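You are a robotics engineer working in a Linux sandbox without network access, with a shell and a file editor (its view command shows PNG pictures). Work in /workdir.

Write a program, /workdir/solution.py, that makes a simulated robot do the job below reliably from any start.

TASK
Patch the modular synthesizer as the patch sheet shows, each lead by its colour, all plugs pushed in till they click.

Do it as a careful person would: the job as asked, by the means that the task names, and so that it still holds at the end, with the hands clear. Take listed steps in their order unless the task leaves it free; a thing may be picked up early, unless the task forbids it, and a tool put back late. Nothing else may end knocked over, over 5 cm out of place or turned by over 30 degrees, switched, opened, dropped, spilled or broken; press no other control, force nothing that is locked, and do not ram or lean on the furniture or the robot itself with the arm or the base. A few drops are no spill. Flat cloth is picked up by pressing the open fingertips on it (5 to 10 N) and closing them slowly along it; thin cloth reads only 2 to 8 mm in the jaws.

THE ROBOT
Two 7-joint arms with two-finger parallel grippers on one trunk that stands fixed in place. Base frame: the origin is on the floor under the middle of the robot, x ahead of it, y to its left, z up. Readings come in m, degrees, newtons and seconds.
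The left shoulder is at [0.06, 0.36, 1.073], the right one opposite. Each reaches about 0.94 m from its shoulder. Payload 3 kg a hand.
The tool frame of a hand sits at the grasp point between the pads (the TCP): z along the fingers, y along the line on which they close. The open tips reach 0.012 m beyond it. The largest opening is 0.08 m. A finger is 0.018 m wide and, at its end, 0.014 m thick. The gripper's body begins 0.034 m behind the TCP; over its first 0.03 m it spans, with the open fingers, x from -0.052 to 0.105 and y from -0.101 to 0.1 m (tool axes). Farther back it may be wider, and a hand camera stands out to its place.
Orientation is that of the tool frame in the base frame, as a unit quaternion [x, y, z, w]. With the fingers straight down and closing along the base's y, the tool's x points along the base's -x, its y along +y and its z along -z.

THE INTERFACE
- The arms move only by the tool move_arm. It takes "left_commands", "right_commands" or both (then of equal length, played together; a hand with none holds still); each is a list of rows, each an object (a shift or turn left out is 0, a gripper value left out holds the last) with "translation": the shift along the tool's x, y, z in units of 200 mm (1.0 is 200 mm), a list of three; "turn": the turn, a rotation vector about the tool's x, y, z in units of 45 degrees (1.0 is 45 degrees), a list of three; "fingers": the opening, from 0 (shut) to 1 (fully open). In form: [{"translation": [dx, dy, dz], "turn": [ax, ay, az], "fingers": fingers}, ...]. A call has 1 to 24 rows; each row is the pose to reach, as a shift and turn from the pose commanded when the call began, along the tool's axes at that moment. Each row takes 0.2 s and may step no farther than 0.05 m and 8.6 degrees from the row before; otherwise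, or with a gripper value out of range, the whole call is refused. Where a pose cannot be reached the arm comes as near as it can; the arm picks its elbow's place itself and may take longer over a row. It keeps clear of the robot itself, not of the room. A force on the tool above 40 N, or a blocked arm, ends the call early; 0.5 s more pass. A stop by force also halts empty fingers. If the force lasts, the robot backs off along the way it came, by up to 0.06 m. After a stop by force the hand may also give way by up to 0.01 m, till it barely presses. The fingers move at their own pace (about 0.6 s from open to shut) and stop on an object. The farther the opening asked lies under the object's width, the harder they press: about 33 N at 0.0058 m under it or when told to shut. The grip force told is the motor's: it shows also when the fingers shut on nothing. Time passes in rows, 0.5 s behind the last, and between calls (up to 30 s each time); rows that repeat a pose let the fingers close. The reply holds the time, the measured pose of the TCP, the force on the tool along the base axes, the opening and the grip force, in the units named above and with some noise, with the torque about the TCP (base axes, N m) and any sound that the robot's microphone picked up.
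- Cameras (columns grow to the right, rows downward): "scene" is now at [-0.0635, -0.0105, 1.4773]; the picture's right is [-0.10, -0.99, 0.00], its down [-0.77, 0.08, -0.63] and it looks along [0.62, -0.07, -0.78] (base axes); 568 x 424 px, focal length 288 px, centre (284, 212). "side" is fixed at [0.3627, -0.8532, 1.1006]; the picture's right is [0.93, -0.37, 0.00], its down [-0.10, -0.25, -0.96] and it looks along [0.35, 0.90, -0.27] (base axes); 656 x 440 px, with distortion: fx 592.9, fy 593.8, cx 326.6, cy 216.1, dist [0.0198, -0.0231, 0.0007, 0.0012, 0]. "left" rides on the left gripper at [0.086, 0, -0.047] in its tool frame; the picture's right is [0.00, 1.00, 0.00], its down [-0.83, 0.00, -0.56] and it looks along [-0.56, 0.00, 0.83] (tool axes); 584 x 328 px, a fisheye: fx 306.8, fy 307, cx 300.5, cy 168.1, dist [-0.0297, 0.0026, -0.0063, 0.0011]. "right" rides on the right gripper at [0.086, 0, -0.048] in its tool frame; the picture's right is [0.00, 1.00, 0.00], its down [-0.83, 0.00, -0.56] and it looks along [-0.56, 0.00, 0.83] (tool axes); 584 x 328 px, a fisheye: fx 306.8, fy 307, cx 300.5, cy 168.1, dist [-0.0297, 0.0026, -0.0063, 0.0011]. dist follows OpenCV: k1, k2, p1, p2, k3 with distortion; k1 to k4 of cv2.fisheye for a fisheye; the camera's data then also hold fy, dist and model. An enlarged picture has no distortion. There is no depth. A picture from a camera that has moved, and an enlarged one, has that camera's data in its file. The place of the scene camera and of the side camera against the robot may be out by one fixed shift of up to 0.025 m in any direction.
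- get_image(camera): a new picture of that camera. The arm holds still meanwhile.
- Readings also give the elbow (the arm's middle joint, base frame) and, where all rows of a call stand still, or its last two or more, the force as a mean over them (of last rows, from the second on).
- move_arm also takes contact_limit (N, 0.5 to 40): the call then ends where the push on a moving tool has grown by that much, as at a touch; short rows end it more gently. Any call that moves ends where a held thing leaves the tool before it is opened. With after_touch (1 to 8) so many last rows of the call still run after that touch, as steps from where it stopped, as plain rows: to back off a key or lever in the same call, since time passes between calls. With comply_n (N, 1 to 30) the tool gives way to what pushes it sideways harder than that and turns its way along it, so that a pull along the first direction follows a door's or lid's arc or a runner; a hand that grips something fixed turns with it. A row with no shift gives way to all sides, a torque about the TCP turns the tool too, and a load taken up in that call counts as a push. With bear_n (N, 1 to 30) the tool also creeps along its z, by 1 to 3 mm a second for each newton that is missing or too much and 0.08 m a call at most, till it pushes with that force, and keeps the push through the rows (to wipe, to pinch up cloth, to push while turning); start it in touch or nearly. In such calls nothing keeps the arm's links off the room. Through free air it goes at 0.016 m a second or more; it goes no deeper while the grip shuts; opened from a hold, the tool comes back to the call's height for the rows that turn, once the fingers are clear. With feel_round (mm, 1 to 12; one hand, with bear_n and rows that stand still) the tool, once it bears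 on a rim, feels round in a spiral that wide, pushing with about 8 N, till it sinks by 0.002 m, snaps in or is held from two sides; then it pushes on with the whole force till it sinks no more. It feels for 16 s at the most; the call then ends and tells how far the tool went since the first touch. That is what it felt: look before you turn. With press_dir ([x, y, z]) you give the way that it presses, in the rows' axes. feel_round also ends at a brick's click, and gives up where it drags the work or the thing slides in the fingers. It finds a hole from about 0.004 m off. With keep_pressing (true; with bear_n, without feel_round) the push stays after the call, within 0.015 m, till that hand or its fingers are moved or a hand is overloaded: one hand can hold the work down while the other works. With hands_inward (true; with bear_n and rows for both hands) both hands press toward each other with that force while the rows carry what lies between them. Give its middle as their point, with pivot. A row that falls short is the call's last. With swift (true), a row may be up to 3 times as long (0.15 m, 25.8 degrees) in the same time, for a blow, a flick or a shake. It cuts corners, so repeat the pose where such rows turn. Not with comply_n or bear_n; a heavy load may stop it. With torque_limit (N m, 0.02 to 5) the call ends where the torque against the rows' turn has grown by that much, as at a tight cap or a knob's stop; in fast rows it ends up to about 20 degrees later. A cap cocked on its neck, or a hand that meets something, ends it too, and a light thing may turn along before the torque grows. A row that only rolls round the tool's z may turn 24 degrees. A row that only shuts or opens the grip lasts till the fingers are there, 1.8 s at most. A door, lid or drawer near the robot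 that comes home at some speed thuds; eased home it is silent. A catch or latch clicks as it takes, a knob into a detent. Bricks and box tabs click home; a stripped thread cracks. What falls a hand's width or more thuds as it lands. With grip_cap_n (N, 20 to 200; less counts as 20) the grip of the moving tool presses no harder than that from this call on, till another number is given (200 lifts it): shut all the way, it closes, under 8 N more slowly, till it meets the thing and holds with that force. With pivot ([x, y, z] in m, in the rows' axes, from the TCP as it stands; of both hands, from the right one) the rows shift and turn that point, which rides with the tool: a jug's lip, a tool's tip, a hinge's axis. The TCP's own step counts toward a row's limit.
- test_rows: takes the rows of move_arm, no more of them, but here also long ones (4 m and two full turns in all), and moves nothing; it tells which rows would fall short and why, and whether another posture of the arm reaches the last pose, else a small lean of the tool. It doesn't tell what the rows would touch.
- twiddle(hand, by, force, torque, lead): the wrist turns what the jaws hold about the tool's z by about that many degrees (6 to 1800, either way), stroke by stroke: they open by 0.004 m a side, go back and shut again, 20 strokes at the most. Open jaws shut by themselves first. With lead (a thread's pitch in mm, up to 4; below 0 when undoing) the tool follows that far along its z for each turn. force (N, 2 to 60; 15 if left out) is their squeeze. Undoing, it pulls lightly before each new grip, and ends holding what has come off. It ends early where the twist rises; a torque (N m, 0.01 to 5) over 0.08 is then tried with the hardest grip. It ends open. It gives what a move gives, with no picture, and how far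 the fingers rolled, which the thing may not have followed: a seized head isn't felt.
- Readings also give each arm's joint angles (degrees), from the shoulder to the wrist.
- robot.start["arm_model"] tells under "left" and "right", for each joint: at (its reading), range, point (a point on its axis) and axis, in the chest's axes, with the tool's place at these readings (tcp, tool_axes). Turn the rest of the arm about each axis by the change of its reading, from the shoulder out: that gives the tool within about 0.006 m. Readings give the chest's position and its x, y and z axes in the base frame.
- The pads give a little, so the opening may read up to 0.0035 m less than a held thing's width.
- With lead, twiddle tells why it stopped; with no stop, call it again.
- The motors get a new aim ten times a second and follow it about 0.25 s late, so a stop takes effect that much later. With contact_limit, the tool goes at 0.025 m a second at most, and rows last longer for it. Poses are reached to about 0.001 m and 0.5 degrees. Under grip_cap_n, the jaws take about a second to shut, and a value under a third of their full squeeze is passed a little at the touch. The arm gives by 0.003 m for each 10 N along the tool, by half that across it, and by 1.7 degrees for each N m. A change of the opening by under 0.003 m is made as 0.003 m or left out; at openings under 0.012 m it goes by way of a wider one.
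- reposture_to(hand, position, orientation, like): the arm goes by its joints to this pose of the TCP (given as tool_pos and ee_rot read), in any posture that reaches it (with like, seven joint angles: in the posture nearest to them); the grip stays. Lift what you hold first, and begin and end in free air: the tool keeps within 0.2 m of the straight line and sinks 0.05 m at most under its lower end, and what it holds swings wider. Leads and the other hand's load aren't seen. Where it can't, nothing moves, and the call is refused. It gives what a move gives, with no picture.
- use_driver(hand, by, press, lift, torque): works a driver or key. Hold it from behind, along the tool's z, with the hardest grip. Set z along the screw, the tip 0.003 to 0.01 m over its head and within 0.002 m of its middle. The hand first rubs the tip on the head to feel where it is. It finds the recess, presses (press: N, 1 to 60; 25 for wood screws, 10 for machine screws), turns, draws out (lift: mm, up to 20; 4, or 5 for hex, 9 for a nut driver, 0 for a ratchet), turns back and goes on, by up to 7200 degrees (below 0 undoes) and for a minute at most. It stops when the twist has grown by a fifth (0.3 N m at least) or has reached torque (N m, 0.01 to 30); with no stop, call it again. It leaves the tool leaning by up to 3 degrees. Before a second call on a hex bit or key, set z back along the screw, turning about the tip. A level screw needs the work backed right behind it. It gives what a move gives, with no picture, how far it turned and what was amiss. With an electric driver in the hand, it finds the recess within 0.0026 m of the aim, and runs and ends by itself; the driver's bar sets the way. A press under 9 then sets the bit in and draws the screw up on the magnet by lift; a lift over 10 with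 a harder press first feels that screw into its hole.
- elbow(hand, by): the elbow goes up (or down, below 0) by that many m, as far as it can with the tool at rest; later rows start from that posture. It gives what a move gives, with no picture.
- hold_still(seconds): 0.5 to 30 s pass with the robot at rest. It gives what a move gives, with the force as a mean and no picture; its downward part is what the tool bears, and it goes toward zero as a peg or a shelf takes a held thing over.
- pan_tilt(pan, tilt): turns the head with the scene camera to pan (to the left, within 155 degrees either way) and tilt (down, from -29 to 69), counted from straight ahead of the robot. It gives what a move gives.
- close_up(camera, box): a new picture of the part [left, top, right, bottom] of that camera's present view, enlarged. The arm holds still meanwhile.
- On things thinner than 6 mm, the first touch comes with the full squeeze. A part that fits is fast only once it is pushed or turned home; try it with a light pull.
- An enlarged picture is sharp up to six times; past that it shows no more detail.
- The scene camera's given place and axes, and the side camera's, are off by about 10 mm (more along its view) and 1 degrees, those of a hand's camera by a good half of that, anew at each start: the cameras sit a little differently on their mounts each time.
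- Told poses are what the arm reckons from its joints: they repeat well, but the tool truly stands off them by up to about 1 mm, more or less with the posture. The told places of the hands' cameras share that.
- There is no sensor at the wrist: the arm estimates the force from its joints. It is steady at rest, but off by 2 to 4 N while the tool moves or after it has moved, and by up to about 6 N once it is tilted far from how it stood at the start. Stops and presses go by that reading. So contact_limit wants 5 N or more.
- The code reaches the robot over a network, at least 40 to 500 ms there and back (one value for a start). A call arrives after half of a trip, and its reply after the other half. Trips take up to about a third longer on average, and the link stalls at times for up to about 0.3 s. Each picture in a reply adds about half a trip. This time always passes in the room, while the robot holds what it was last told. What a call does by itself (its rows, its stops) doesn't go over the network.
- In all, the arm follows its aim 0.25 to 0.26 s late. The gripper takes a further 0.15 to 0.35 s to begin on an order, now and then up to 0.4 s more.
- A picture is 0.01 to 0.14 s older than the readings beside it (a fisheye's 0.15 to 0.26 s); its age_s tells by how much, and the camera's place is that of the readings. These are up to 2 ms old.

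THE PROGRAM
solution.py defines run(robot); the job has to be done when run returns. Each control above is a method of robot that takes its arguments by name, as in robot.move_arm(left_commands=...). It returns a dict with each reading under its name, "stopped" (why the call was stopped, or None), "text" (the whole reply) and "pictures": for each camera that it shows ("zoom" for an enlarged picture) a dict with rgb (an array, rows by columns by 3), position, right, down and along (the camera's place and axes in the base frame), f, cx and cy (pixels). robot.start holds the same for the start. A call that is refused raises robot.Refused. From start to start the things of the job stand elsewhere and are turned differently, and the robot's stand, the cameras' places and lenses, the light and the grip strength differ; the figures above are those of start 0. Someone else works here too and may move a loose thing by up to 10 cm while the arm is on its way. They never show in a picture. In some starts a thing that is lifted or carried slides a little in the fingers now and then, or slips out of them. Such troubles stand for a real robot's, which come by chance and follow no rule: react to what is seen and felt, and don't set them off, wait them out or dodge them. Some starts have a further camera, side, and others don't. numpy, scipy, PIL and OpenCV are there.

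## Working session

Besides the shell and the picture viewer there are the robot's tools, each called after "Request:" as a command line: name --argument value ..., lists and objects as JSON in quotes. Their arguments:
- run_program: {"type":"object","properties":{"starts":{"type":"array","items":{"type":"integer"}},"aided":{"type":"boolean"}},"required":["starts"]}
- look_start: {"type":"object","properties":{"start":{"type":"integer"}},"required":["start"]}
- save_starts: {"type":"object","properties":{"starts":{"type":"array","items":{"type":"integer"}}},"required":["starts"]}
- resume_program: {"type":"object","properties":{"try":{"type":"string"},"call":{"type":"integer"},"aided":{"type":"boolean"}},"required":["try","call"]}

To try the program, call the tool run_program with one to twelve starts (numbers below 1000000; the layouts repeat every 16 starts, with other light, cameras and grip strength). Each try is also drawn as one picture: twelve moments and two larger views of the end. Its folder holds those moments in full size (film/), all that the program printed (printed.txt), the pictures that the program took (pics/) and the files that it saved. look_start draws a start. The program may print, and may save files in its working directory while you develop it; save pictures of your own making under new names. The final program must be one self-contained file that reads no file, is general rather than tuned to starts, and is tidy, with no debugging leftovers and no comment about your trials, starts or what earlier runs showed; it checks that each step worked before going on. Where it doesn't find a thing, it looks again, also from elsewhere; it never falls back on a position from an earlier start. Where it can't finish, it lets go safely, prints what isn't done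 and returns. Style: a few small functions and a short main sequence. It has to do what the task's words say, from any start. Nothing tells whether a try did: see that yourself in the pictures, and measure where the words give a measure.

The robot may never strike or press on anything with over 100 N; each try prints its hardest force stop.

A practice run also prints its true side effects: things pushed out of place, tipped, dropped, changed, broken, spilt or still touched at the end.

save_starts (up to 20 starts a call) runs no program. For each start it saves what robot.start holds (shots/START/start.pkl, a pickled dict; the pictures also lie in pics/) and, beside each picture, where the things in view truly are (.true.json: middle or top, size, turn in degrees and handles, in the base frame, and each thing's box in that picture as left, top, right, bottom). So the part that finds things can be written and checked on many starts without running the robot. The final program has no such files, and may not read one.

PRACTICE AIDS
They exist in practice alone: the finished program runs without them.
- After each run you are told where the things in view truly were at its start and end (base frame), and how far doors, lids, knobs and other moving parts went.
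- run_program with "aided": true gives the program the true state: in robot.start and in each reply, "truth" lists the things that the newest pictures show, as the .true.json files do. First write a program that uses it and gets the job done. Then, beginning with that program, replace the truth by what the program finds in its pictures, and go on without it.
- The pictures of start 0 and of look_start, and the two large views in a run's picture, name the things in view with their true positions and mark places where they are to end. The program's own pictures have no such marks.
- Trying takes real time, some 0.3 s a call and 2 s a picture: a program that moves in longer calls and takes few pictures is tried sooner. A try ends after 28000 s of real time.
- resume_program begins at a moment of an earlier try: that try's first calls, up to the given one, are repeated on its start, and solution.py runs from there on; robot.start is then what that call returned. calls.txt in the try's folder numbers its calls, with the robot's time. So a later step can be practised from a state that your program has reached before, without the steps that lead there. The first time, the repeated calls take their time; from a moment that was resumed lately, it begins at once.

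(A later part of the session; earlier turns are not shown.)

```bash
cd /workdir && wc -l p/*.py && cat p/c_job.py
```

```text
  159 p/a_base.py
   99 p/a_vis.py
  109 p/a_wplug.py
  148 p/b_arm.py
  648 p/c_job.py
   59 p/dbg.py
 1222 total


# ---------------------------------------------------------------- the bench

def box_points(low, high, spacing=0.012):
    axes = [np.linspace(a, b, int(np.ceil((b - a) / spacing)) + 1) for a, b in zip(low, high)]
    return np.stack(np.meshgrid(*axes), -1).reshape(-1, 3)


# Points that fill the hand, in the tool frame: fingers, palm, wrist, a box on its back, camera.
FINGERS = box_points([-0.009, -0.025, -0.035], [0.009, 0.025, 0.012])
HAND = np.vstack([box_points([-0.016, -0.1, -0.05], [0.016, 0.1, -0.036]),
                  box_points([-0.028, -0.103, -0.1], [0.028, 0.103, -0.055]),
                  box_points([-0.05, -0.05, -0.25], [0.05, 0.05, -0.11], 0.03),
                  box_points([-0.052, -0.016, -0.064], [-0.034, 0.016, -0.034]),
                  box_points([0.076, -0.014, -0.074], [0.108, 0.014, -0.04])])


class Bench:
    """What is known of the synthesizer, the sheet and the plugs that are in."""

    def __init__(self, robot):
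        readings = dict(robot.start)
        self.hands = [Arm(robot, name, readings) for name in ('left', 'right')]
        self.panel = self.sheet = self.patch = None
        self.seated, self.litter = {}, np.zeros((0, 3))

    @property
    def level(self):
        return self.panel.origin[2] + CASE[0, 2]

    @property
    def free_jacks(self):
        return [name for name in JACKS if name not in self.seated]

    @property
    def ahead(self):
        """The place along the panel that lies straight ahead of the robot."""
        return self.panel.local([0.62, 0, 0])[0]

    def other(self, hand):
        return self.hands[hand is self.hands[0]]

    def nearer(self, x):
        """The hand on whose side a place along the panel lies."""
        return self.hands[int(x > self.ahead)]

    def facing(self, yaw=0, tilt=0):
        """Tool angles, with the yaw counted from square to the panel."""
        return np.array([self.panel.heading + 90 + yaw, tilt, 0])

    def obstacles(self):
        """Boxes (pose, low corner, high corner): case, knobs, sheet and seated plugs."""
        boxes = [(self.panel, *CASE), (self.panel, [-0.01, 0.03, 0], [0.39, 0.05, 0.016]),
                 (self.sheet, [-0.005, 0, -0.03], [*(SHEET_SIZE + 0.005), 0.005])]
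        return boxes + [(self.panel, JACKS[name] - [0.007, 0.007, 0], JACKS[name] + [0.007, 0.007, 0.045])
                        for name in self.seated]

    def clearance(self, points):
        """The least distance of the points from the obstacles (below 0 inside one)."""
        gaps = []
        for pose, low, high in self.obstacles():
            local = pose.local(points)
            beyond = np.maximum(low - local, local - high)
            gaps.append((np.linalg.norm(np.maximum(beyond, 0), axis=1) + np.minimum(beyond.max(1), 0)).min())
        return min(gaps)

    def without_obstacles(self, view, image, first=0):
        """The image blacked out where the obstacles show."""
        image = image.copy()
        for pose, low, high in self.obstacles()[first:]:
            pixels = view.project(pose(box_points(low, high, 0.05)))
            cv2.fillConvexPoly(image, cv2.convexHull(np.int32(np.clip(pixels, -3000, 3000))), 0)
        return image

    def loose_plugs(self, view, colour):
        """Scores and rough poses of the plugs of a colour that lie on the bench, best first."""
        return spot_plugs(view, self.without_obstacles(view, tint(view.rgb, colour)),
                          self.panel.nudged([0, 0, CASE[0, 2] + PLUG_RADIUS]), [-0.5, -0.3], [0.88, 0.22])

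    def clutter(self, view, colours=COLOURS, plug=None):
        """Points on top of the leads that lie on the bench, but for one plug."""
        tints = self.without_obstacles(view, np.max([tint(view.rgb, colour) for colour in colours], 0))
        if plug:
            half = PLUG_RADIUS + 0.014 * np.linalg.norm(view.pose.origin - plug.origin)
            own = view.project(plug(box_points([-0.04, -half, -0.006], [0.004, half, 0.006])))
            cv2.fillConvexPoly(tints, cv2.convexHull(np.int32(own)), 0)
        plane, low, step = self.panel.nudged([0, 0, CASE[0, 2] + 0.004]), np.array([-0.5, -0.3]), 0.0015
        mask = np.uint8(view.flatten(plane, low, [0.88, 0.22], step, tints) > 0.5)
        thick = cv2.morphologyEx(mask, cv2.MORPH_OPEN, np.ones((5, 5)))
        return plane(np.c_[low + step * np.c_[columns, rows], 0.007 * thick[rows, columns]])

    def free_spot(self, places):
        """Of some places along the panel, the earliest with little lying in front of it."""
        points = self.panel.local(self.litter)
        weights = np.where(points[:, 2] > CASE[0, 2] + 0.008, 4, 1)
        costs = [weights @ np.exp(-np.sum(((points[:, :2] - [x, -0.155]) / [0.032, 0.04]) ** 2, 1))
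                 + 250 * max(0, abs(x - self.ahead) - 0.2) + 2 * rank for rank, x in enumerate(places)]
        return places[np.argmin(costs)]


def locate_panel(bench):
    """Looks from more and more places until the synthesizer shows; gives its rough pose."""
    for ahead, aside in ((0.55, 0.2), (0.48, 0.3), (0.6, 0.16)):
        found = []
        for hand in bench.hands:
            hand.move([ahead, aside * hand.side, 1.06], [0, 10, 0], opening=0, pause=1)
            hand.gains = hand.gains * white_balance(hand.look())
            found.append(find_panel(hand.look()))
        score, panel = max(found, key=lambda item: item[0])
        if score > 0.6:
            return panel
    raise Trouble('the synthesizer was not found')


def survey(bench):
    """Finds the synthesizer, calibrates both hand cameras on its jacks and reads the sheet."""
    bench.panel = locate_panel(bench)
    pictures, sheet_views = [], []
    for index, hand in enumerate(bench.hands):
        bench.other(hand).park()
        hand.mount, x = np.zeros(6), np.clip(bench.ahead - 0.11 * hand.side, 0.05, 0.33)
        hand.move(bench.panel([(x + 0.19) / 2, -0.15, 0.2]), bench.facing(0, 35), pause=1)
        sheet_views.append(hand.look())
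        middle = bench.panel([x, -0.018, 0])
        for yaw, tilt, distance in ((0, 28, 0.16), (-35, 5, 0.2), (20, 0, 0.17), (70, 25, 0.17)):
            if any(hand.aim(middle, bench.facing(yaw * side, tilt), distance) for side in (hand.side, -hand.side)):
                pictures.append((index, hand.zoom(middle, 125)))
    mounts, bench.panel, counts, errors = calibrate(pictures, bench.panel)
    log('calibration', mounts.ravel(), bench.panel.origin, bench.panel.heading, counts, np.percentile(np.abs(errors), [50, 90, 100]))
    if len(counts) < 6 or sorted(counts)[1] < 3 or np.percentile(np.abs(errors), 85) > 0.6:
        raise Trouble('the jacks did not show well enough')
    for hand, mount, view in zip(bench.hands, mounts, sheet_views):
        hand.mount = mount
        if not bench.patch:
            bench.sheet, bench.patch = read_sheet(view.mounted(mount), bench.panel)
    if not bench.patch:
        raise Trouble('the patch sheet could not be read')


def apart(panel, other):
    ends = [[0, 0, 0], [0.38, 0, 0]]
    return np.linalg.norm((panel(ends) - other(ends))[:, :2], axis=1).max()


def track_panel(bench):
    """Measures the synthesizer's pose anew, as it may have been moved."""
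    rough, pictures = locate_panel(bench), []
    if apart(rough, bench.panel) > 0.012:
        bench.panel = Pose([*rough.origin[:2], bench.panel.origin[2]], rough.axes)
    for index, hand in enumerate(bench.hands):
        bench.other(hand).park()
        middle = bench.panel([0.19 - 0.13 * hand.side, -0.018, 0])
        if hand.aim(middle, bench.facing(0, 10), 0.24):
            pictures.append((index, hand.zoom(middle, 120)))
    _, panel, counts, errors = calibrate(pictures, bench.panel, bench.free_jacks, leeway=0.002)
    log('note tracked', round(apart(panel, bench.panel), 4), counts, np.abs(errors).max().round(2))
    if sum(counts) > 2 and np.percentile(np.abs(errors), 90) < 1.5 and apart(panel, bench.panel) > 0.003:
        bench.panel = panel


# ---------------------------------------------------------------- a plug in the fingers

def in_fingers(shoulder, lean):
    """A plug's pose in the tool frame, its pin leaning from the fingers toward the camera."""
    return Pose([shoulder[0], 0, shoulder[2]], Rotation.from_euler('y', lean - 90, degrees=True).as_matrix())


def lean_of(held):
    return np.degrees(np.arctan2(held.axes[0, 0], held.axes[2, 0]))


# The grip for plugging in: the lean lets the cable out past the palm.
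PLUGGING_GRIP = in_fingers([0.0096, 0, 0.0193], 25)


def upright(bench, held, tip, yaw=0):
    """The tool pose that holds the plug upright with its tip at a place (panel frame)."""
    angles = bench.facing(yaw, lean_of(held))
    return bench.panel(tip) - frame(angles) @ held([PIN, 0, 0]), angles


def check_hold(hand):
    if not 0.008 < hand.width < 0.0128:
        raise Trouble('the plug is not in the fingers')


def carry(hand, stops, step=0.03, **options):
    if not hand.follow(stops, step=step, pause=2, **options):
        raise Trouble('the plug did not get there')
    check_hold(hand)


def clear_of_fingers(points, eye):
    """Which points (tool frame) the fingers do not hide from an eye."""
    rays = points + np.linspace(0, 0.3, 12)[:, None, None] * (eye - points)
    return ~np.any((np.abs(rays[..., 0]) < 0.01) & (np.abs(rays[..., 1]) < 0.021) & (rays[..., 2] < 0.013), 0)


def fit_held(views, colour, held, width, pin_shows=True):
    """One view only follows a shift across its line of sight; two give the whole pose."""
    sight = unit(held.origin - views[0].pose.origin)
    leeway = 1 if len(views) == 1 else 6

    def expected(plug):
        shift = plug.origin - held.origin
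        thickness = np.ptp(plug(PLUG_PARTS[0][:24])[:, 1])
        return np.r_[shift / 0.004, shift @ sight / 0.0005 / leeway, plug([-0.014, 0, 0])[1] / 0.001, plug.axes[1, 0] / 0.03,
                     (lean_of(plug) - lean_of(held)) / 1.5 / leeway, (thickness - 0.0007 - width) / 0.0003]

    def shows(points, eye):
        return clear_of_fingers(points, eye) & (pin_shows | (np.linalg.norm(held.local(points)[:, 1:], axis=1) > 0.003))

    rolls = (0, -0.45, 0.45) if len(views) > 1 else (0,)
    fits = [fit_plug(views, colour, held.nudged([0, 0, 0], [roll, 0, 0]), expected, shows) for roll in rolls]
    return max(fits, key=lambda fit: fit[1])


def measure_held(hand, colour, held, helper=None, pin_shows=True):
    """The held plug's pose in the tool frame, as this hand's camera and the helper's show it."""
    tool, views = hand.tool, []
    for looker, half in ((hand, 50), (helper, 40))[:2 if helper else 1]:
        view = looker.zoom(tool(held([0.002, 0, 0])), half)
        views.append(View(view.rgb, Pose(tool.local(view.pose.origin), tool.axes.T @ view.pose.axes), view.data))
    if not helper:  # the camera's told place in the tool frame varies with the posture
        held = Pose(held.origin + np.clip(views[0].pose.origin - hand.lens, -0.0015, 0.0015), held.axes)
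    hand.lens = views[0].pose.origin
    plug, quality = fit_held(views, colour, held, hand.width, pin_shows)
    dump('held', views, colour, held, hand.width, plug)
    show('held', views, plug, quality, plug.origin * 1000, lean_of(plug), plug([PIN, 0, 0]) * 1000, hand.width, plug.out * 1000)
    return plug


# ---------------------------------------------------------------- picking up

def strain(hand, position, angles):
    """A cost that grows as the arm nears its full stretch."""
    stretch = hand.stretch(position, angles)
    return 60 * max(0, stretch - 0.6) + 40 * (stretch > 0.695)


def jack_strain(bench, hand, name):
    return strain(hand, *upright(bench, PLUGGING_GRIP, JACKS[name] + [0, 0.03, 0]))


def grasps(bench, hand, plug, clutter):
    """Costs and poses (position, angles) in which the hand can take a lying plug."""
    pitch = np.degrees(np.arcsin(plug.axes[2, 0]))
    yaw = (plug.heading * hand.side - 180 + 215) % 360 - 215
    clutter = clutter[np.linalg.norm(clutter - plug.origin, axis=1) < 0.05]
    found = []
    for (tilt, tilt_cost), roll, skew, along in product(((-15, 0), (-28, 1), (-2, 1.5), (-40, 3), (10, 4)), (0, -9, 9, -17, 17),
                                                        (0, -12, 12, -24, 24), (0.0125, 0.017, 0.008)):
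        angles = np.array([(yaw + skew) * hand.side, tilt - np.clip(pitch, -15, 15), roll])
        axes, middle = frame(angles), plug([-along, 0, 0])
        position = middle - axes @ [0, 0, 0.0065]
        position[2] = max(bench.level + 0.001, middle[2] - PLUG_RADIUS) - (FINGERS * [1, 0.85, 1] @ axes.T)[:, 2].min()
        if hand.stretch(position, angles) > 0.705:
            continue
        under = Pose(position, axes).local(clutter)
        under = under[(np.abs(under[:, 0]) < 0.0105) & (np.abs(under[:, 1]) < 0.026)]
        lift = max(0, 0.0125 - np.sort(np.r_[under[:, 2], [1] * 4])[3])
        position = position - lift * axes[:, 2]
        body, shallow = Pose(position, axes)(HAND), max(0, (middle - position) @ axes[:, 2] - 0.009)
        room = min(bench.clearance(body), body[:, 2].min() - bench.level,
                   bench.clearance(Pose(position + 0.008 * UP, axes)(FINGERS)) + 0.003)
        cost = (tilt_cost + (roll / 7) ** 2 + (skew / 10) ** 2 + abs(along - 0.0125) * 400 + max(0, 0.012 - room) * 400
                + max(0, yaw + skew - 105) / 6 + max(0, -40 - yaw - skew) / 20 + min(strain(hand, position, angles), 8)
                + lift * 500 + shallow * 1000 + 20 * (shallow > 0.004))
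        if room > 0.003:
            found.append((cost, position, angles))
    return sorted(found, key=lambda item: item[0])


def choose_grasp(bench, hands, view, plugs, name):
    """The cheapest way (hand, plug, position, angles) to take one of the plugs for a jack."""
    options = []
    for rank, plug in enumerate(plugs):
        clutter = bench.clutter(view, plug=plug)
        options += [(cost + 0.5 * rank + jack_strain(bench, hand, name), hand, plug, position, angles)
                    for hand in hands for cost, position, angles in grasps(bench, hand, plug, clutter)[:10]]
    for cost, hand, plug, position, angles in sorted(options, key=lambda item: item[0]):
        if hand.reaches([(position + 0.12 * UP, angles), (position, angles)]):
            log('grasp', round(cost, 1), hand.name, position, angles.round())
            return hand, plug, position, angles
    raise OutOfReach('there is no way to take the plug')


def search(bench, colour, near):
    """Looks from above, first near a place along the panel; yields views and the loose plugs in them."""
    side = bench.nearer(near).side
    for x, y in ((near, -0.16), (bench.ahead - 0.33 * side, -0.1), (bench.ahead + 0.33 * side, -0.1), (bench.ahead, -0.2)):
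        hand = bench.nearer(x)
        bench.other(hand).park()
        hand.move(bench.panel([x, y, 0.22]), bench.facing(0, 3), opening=0, pause=1)
< truncated lines 305-366 >
...ngles)
            return hand, take(bench, *choose_grasp(bench, [hand], view, [plug], name))
        except OutOfReach as trouble:
            log('note', trouble)
            if hand:
                hand.park()
    raise OutOfReach(f'no loose {colour} plug can be taken')


# ---------------------------------------------------------------- regripping

def regrip(bench, hand, colour, held, station):
    """Lets the other hand hold the pin while this one takes the barrel along its fingers."""
    helper, rise = bench.other(hand), 15
    angles = bench.facing(90 * hand.side, lean_of(held) - 90 - rise)
    carry(hand, [(station - frame(angles) @ held.origin, angles)])
    peek(bench, 'station')
    sideways = bench.facing(90 * hand.side, 90)
    inward = frame(sideways)[:, 2]
    vantage = station - 0.12 * inward + bench.panel.axes @ [0, -0.1, 0.035]
    waiting = np.r_[vantage[:2], max(vantage[2], bench.level + 0.25)]
    helper.reposture(waiting, sideways, SIDEWAYS_JOINTS)
    helper.move(vantage, opening=0.022, pause=1)
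    held = measure_held(hand, colour, held, helper)
    helper.move(station - 0.06 * inward, pause=1)
    plug = Pose(hand.tool(held.origin), hand.tool.axes @ held.axes)
    helper.move(plug([0.009, 0, 0]) - 0.007 * inward, step=0.02)
    if not 0.001 < helper.grip(0) < 0.005:
        raise Trouble('the other hand missed the pin')
    hand.grip(0.022)
    angles = hand.angles + [0, lean_of(PLUGGING_GRIP) - lean_of(held), 0]
    hand.move(plug.origin - frame(angles) @ PLUGGING_GRIP.origin, angles, pivot=np.array([0, 0, 0.006]), pause=1)
    hand.grip(0)
    peek(bench, 'regrip')
    check_hold(hand)
    helper.grip(0.022)
    helper.follow([(station - 0.06 * inward, None), (vantage, None)], pause=2)
    plug = Pose(hand.tool.local(plug.origin), hand.tool.axes.T @ plug.axes)
    held = measure_held(hand, colour, plug, helper)
    helper.park()
    carry(hand, [(hand.position - 0.02 * frame(hand.angles)[:, 2], bench.facing(60 * hand.side, -10))], 0.02)
    return held


def bring_first(bench, hand, colour, held, jack):
    """Brings a lead's first plug over its jack, the other laid in front; gives the grip and the side it lies on."""
    offsets = np.outer([0.06, 0.075, 0.045, 0.09, 0.105], [1, -1]).ravel()
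    spot = bench.free_spot(jack[0] + offsets * np.sign(bench.ahead - jack[0]))
    side = np.sign(spot - jack[0])
    log('spot', spot - jack[0])
    carry(hand, [(hand.position + 0.15 * UP, None), (bench.panel([bench.panel.local(hand.position)[0], -0.17, 0.28]), None)])
    held = regrip(bench, hand, colour, held, bench.panel([np.clip(jack[0], bench.ahead - 0.1, bench.ahead + 0.1), -0.19, 0.28]))
    spot += 0.35 * (spot - jack[0])
    tips = [[spot, -0.25, 0.27], [spot, -0.25, 0.19], jack + [0.02 * side, -0.06, 0.1], jack + [0, 0, 0.04]]
    carry(hand, [upright(bench, held, tip, yaw * side) for tip, yaw in zip(tips, (0, 0, -25, -25))], 0.02)
    return held, -25 * side


def bring_second(bench, hand, colour, held, jack, anchor):
    """Brings a lead's second plug over its jack, the slack laid behind."""
    aside = np.clip(0.3 * (bench.ahead - anchor[0]) * hand.side - 0.015, 0.03, 0.07) * hand.side
    carry(hand, [(hand.position + 0.1 * UP, None)])
    held = regrip(bench, hand, colour, held, bench.panel([anchor[0] + aside, -0.15, 0.12]))
    tips = [[0, -0.05, 0.12], [0, 0.05, 0.12], [0, 0.045, 0.05], [0, 0, 0.04]]
    carry(hand, [upright(bench, held, jack + tip) for tip in tips], 0.02)
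    return held, 0


# ---------------------------------------------------------------- plugging in

def sight_jack(bench, hand, name):
    """The jack's place (panel frame) as this hand's camera sees it and its neighbours from close by."""
    view = hand.zoom(bench.panel(JACKS[name]), 110)
    spotted = spot_jacks(view, bench.panel, 0.004, bench.free_jacks)
    shift = least_squares(lambda x: np.r_[jack_errors(view, bench.panel.nudged(x), spotted).ravel(), x / [0.01, 0.01, 0.003]],
                          np.zeros(3), x_scale=0.001, loss='cauchy', f_scale=0.2).x
    log('jack', name, name in spotted, len(spotted), shift * 1000)
    return JACKS[name] + shift


def sweep(bench, hand, held, jack, yaw, way):
    """Draws the pin across the jack to push a cable off it."""
    def stop(distance, height):
        for share in (1, 0.8, 0.6, 0.4):
            position, angles = upright(bench, held, jack + [*np.multiply(way, distance * share), height], yaw)
            if bench.clearance(Pose(position, frame(angles))(FINGERS * [1, 0.8, 1])) > 0:
                break
        return position, angles

    carry(hand, [stop(-0.018, 0.05), stop(-0.018, 0.012)], 0.02)
    carry(hand, [stop(-0.018, 0.001), stop(0.006, 0.001), stop(0.009, -0.0005), stop(0.018, -0.0005),
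                 stop(0.012, 0.006), stop(0, 0.006)], 0.004)
    peek(bench, 'swept', True)


def find_hole(bench, hand, colour, held, jack, yaw):
    """Pokes round the jack till the pin sinks; gives the grip and the tool's place for the tip at the hole's mouth."""
    bias = np.median(hand.misses, 0) if hand.misses else np.zeros(3)
    for across, back in ((0, 0), (0, -1.5), (0, 1.5), (0, -3), (1.3, -0.7), (-1.3, -0.7), (1.3, 0.9), (-1.3, 0.9), (0, 3)):
        held = measure_held(hand, colour, held)
        turned = Pose.level(jack, yaw)
        mouth, angles = upright(bench, held, turned(bias + np.array([across, back, 0]) / 1000), yaw)
        hand.move(mouth + 0.003 * UP, angles, step=0.02, pause=1)
        for push, least in ((0.005, 0.0012), (0.009, 0.0042)):
            hand.move(mouth - push * UP, step=0.003, pressing=True)
            tip = turned.local(bench.panel.local(hand.tool(held([PIN, 0, 0]))))
            log('poke', across, back, tip * 1000, hand.force)
            if -tip[2] < least:
                break
        else:
            hand.misses.append(tip * [1, 1, 0])
            return held, np.r_[hand.tool.origin[:2], mouth[2]]
        hand.move(mouth + 0.012 * UP, pause=1)
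        check_hold(hand)
    return held, None


def push_home(bench, hand, colour, held, jack, mouth):
    """Pushes till the plug clicks and shows seated; between pushes it may align itself in the hole."""
    slant = -0.15 * unit((mouth - hand.shoulder) * [1, 1, 0]) - UP  # the arm gives up and outward
    hand.clicked = False
    for beyond in (0.012, 0.014, 0.017):
        hand.follow([(mouth - 0.01 * UP, None), (mouth - 0.01 * UP + beyond * slant, None)], step=0.003, pressing=True)
        log('push', hand.clicked, bench.panel.axes.T @ (hand.tool.origin - mouth) * 1000, hand.force)
        hand.move(hand.tool.origin - 0.0005 * UP, pressing=True, pause=1)
        shoulder = hand.tool(measure_held(hand, colour, held, pin_shows=False).origin)
        gap = (bench.panel.local(shoulder) - jack)[2]
        log('gap', round(gap * 1000, 1), hand.force)
        if hand.clicked and gap < 0.0015:
            break
        hand.grip(0.016)
        hand.move(hand.position + np.clip(shoulder - hand.tool(held.origin), 0, 0.008)[2] * UP)
        hand.grip(0)
        check_hold(hand)
        mouth = np.r_[hand.tool.origin[:2], mouth[2]]
    return hand.clicked


def release(bench, hand):
    hand.grip(0.018)
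    hand.withdraw([(hand.position - 0.04 * frame(hand.angles)[:, 2], None),
                   (hand.position + bench.panel.axes @ [0, -0.04, 0.11], None)])


def insert(bench, hand, colour, held, name, yaw):
    """Seats the plug that hovers over the jack; where a cable lies in the way, sweeps it off."""
    aside = np.sign(yaw) or hand.side
    for way, turn in ((None, yaw), ((0, 1), 1.5 * yaw), ((aside, 0), -30 * aside), ((0, -1), 30 * aside)):
        if not hand.move(*upright(bench, held, JACKS[name] + [0, 0, 0.04], turn), step=0.02, pause=2):
            continue
        jack = sight_jack(bench, hand, name)
        if way:
            log('note sweep', way, turn)
            held = measure_held(hand, colour, held)
            sweep(bench, hand, held, jack, turn, way)
        held, mouth = find_hole(bench, hand, colour, held, jack, turn)
        if mouth is not None and push_home(bench, hand, colour, held, jack, mouth):
            bench.seated[name] = colour
            return release(bench, hand)
        carry(hand, [(hand.position + 0.03 * UP, None)], 0.005)
        if mouth is None and way:
            break
    raise Trouble('the plug did not go in')


# ---------------------------------------------------------------- checking and recovering

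def inspect(bench, wanted):
    """For jacks (name: colour), the least height at which the plug shows from up to three sides, or inf."""
    heights = dict.fromkeys(wanted, np.inf)
    for yaw, name in product((0, 35, -35), sorted(wanted, key=lambda name: JACKS[name][0])):
        if heights[name] < SEATED:
            continue
        hand, point = bench.nearer(JACKS[name][0]), bench.panel(JACKS[name] + [0.02, 0, 0.008])
        bench.other(hand).park()
        if hand.position[2] < bench.level + 0.15 or np.linalg.norm(hand.position - point) > 0.25:
            hand.move(point + bench.panel.axes @ [0, -0.1, 0.18], bench.facing(0, 20), opening=0)
        if hand.aim(point, bench.facing(yaw, 20), 0.23):
            view = hand.zoom(point, 80)
            found = {other: standing_height(view, bench.panel(JACKS[other]), wanted[other])
                     for other in wanted if view.sees(bench.panel(JACKS[other]), 40)}
            dump('inspect', [view], bench.panel, dict(wanted)); _save('inspect', view.rgb)
            log('inspect', _count[0], name, yaw, {k: v and round(v * 1000, 1) for k, v in found.items()})
            heights.update({other: min(height, heights[other]) for other, height in found.items() if height is not None})
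    return heights


def unplug(bench, colour, name, height=0):
    """Pulls out the plug that stands in a jack; gives the hand and the plug's pose in it."""
    hand = bench.nearer(JACKS[name][0])
    position, angles = upright(bench, PLUGGING_GRIP, JACKS[name] + [0, 0, height - PIN])
    bench.other(hand).park()
    hand.move(position + bench.panel.axes @ [0, -0.04, 0.13], angles, opening=0.021)
    if not hand.follow([(position - 0.04 * frame(angles)[:, 2], None), (position, None)], step=0.02, contact_limit=9):
        raise Trouble('the fingers landed on something')
    hand.grip(0)
    check_hold(hand)
    bench.seated.pop(name, None)
    carry(hand, [(hand.position + 0.035 * UP, None)], 0.003)
    return hand, measure_held(hand, colour, PLUGGING_GRIP)


def let_go(bench, near):
    """Lays down what a hand holds in front of the synthesizer and takes both hands away."""
    holders = sorted((hand for hand in bench.hands if 0.001 < hand.width < 0.016), key=lambda hand: hand.width)[-1:]
    for hand in sorted(bench.hands, key=lambda hand: hand in holders):
        if hand in holders and hand.position[2] > bench.level + 0.03:
            spot = bench.panel([bench.free_spot(near + np.array([0, 0.03, -0.03, 0.06, -0.06])), -0.16, CASE[0, 2] + 0.03])
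            hand.follow([(hand.position + 0.04 * UP, None), (spot + 0.15 * UP, bench.facing(0, -15)), (spot, None)],
                        step=0.02, contact_limit=12)
            hand.grip(0.06)
        if np.linalg.norm(hand.position - hand.home) > 0.01:
            hand.grip(max(hand.width, 0.021))
            back = hand.position - 0.06 * frame(hand.angles)[:, 2]
            if abs(hand.angles[1]) > 50:
                hand.withdraw([(back, None)])
            else:
                hand.withdraw([(back, None), (np.r_[back[:2], max(back[2], 1.0)], None), (hand.home, [0, 0, 0])])
            hand.park()


def review(bench, wanted):
    """Notes which jacks (name: colour) have their plugs, and plugs in anew those that stand too high."""
    heights = inspect(bench, wanted)
    for name, height in heights.items():
        bench.seated.pop(name, None)
        if height < np.inf:
            bench.seated[name] = wanted[name]
    for name, height in heights.items():
        if SEATED <= height < np.inf:
            log('note high', name, height)
            hand, held = unplug(bench, wanted[name], name, height)
            insert(bench, hand, wanted[name], held, name, 0)


def plug_in(bench, colour, afresh):
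    """Plugs in one more end of a lead; `afresh` pulls out the end that is in, to lay the other anew."""
    first, second = sorted(bench.patch[colour], key=lambda name: (name not in bench.seated, -abs(JACKS[name][0] - 0.17)))
    anchored = first in bench.seated and not afresh
    name = second if anchored else first
    log('=====', colour, name, int(afresh), bench.hands[0].robot.hold_still(seconds=0.5)['time']); keep(bench)
    if first in bench.seated and afresh:
        hand, held = unplug(bench, colour, first)
    else:
        hand, held = pick_up(bench, colour, name, JACKS[first][0] if anchored else 0.19 + 0.22 * np.sign(JACKS[first][0] - 0.2))
    if jack_strain(bench, hand, name) > 20:
        carry(hand, [(hand.position + 0.1 * UP, None)])
        raise Trouble('the lead has to go over to the other hand')
    if anchored:
        held, yaw = bring_second(bench, hand, colour, held, JACKS[name], JACKS[first])
    else:
        held, yaw = bring_first(bench, hand, colour, held, JACKS[name])
    insert(bench, hand, colour, held, name, yaw)


def patch_lead(bench, colour, refused):
    """Plugs in both ends of a lead; after a trouble, lets go, looks at what is in and tries again."""
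    ends, troubles, afresh = bench.patch[colour], 0, False
    while troubles < 5 and not all(name in bench.seated for name in ends):
        try:
            plug_in(bench, colour, afresh)
            afresh = False
        except (Trouble, refused) as trouble:
            log('TROUBLE', trouble)
            peek(bench, 'trouble', True)
            troubles, afresh = troubles + 1, isinstance(trouble, OutOfReach)
            anchors = [JACKS[name][0] for name in ends if name in bench.seated]
            with suppress(Trouble, refused):
                let_go(bench, np.clip(bench.ahead, anchors[0] - 0.04, anchors[0] + 0.04) if anchors else bench.ahead)
                track_panel(bench)
                review(bench, dict.fromkeys(ends, colour))


def run(robot):
    bench = start(robot)
    order = sorted(bench.patch, key=lambda colour: (-sum(JACKS[name][1] for name in bench.patch[colour]),
                                                    abs(JACKS[bench.patch[colour][0]][0] - JACKS[bench.patch[colour][1]][0])))
    wanted = {name: colour for colour in order[:LIMIT] for name in bench.patch[colour]}
    for _ in range(2):
        for colour in order[:LIMIT]:
            patch_lead(bench, colour, robot.Refused)
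        snapshot(bench)
        log('===== review all 0 0')
        with suppress(Trouble, robot.Refused):
            review(bench, wanted)
        if len(bench.seated) == len(wanted):
            break
    for hand in bench.hands:
        hand.park()
    snapshot(bench)
    print('seated', len(bench.seated))
```

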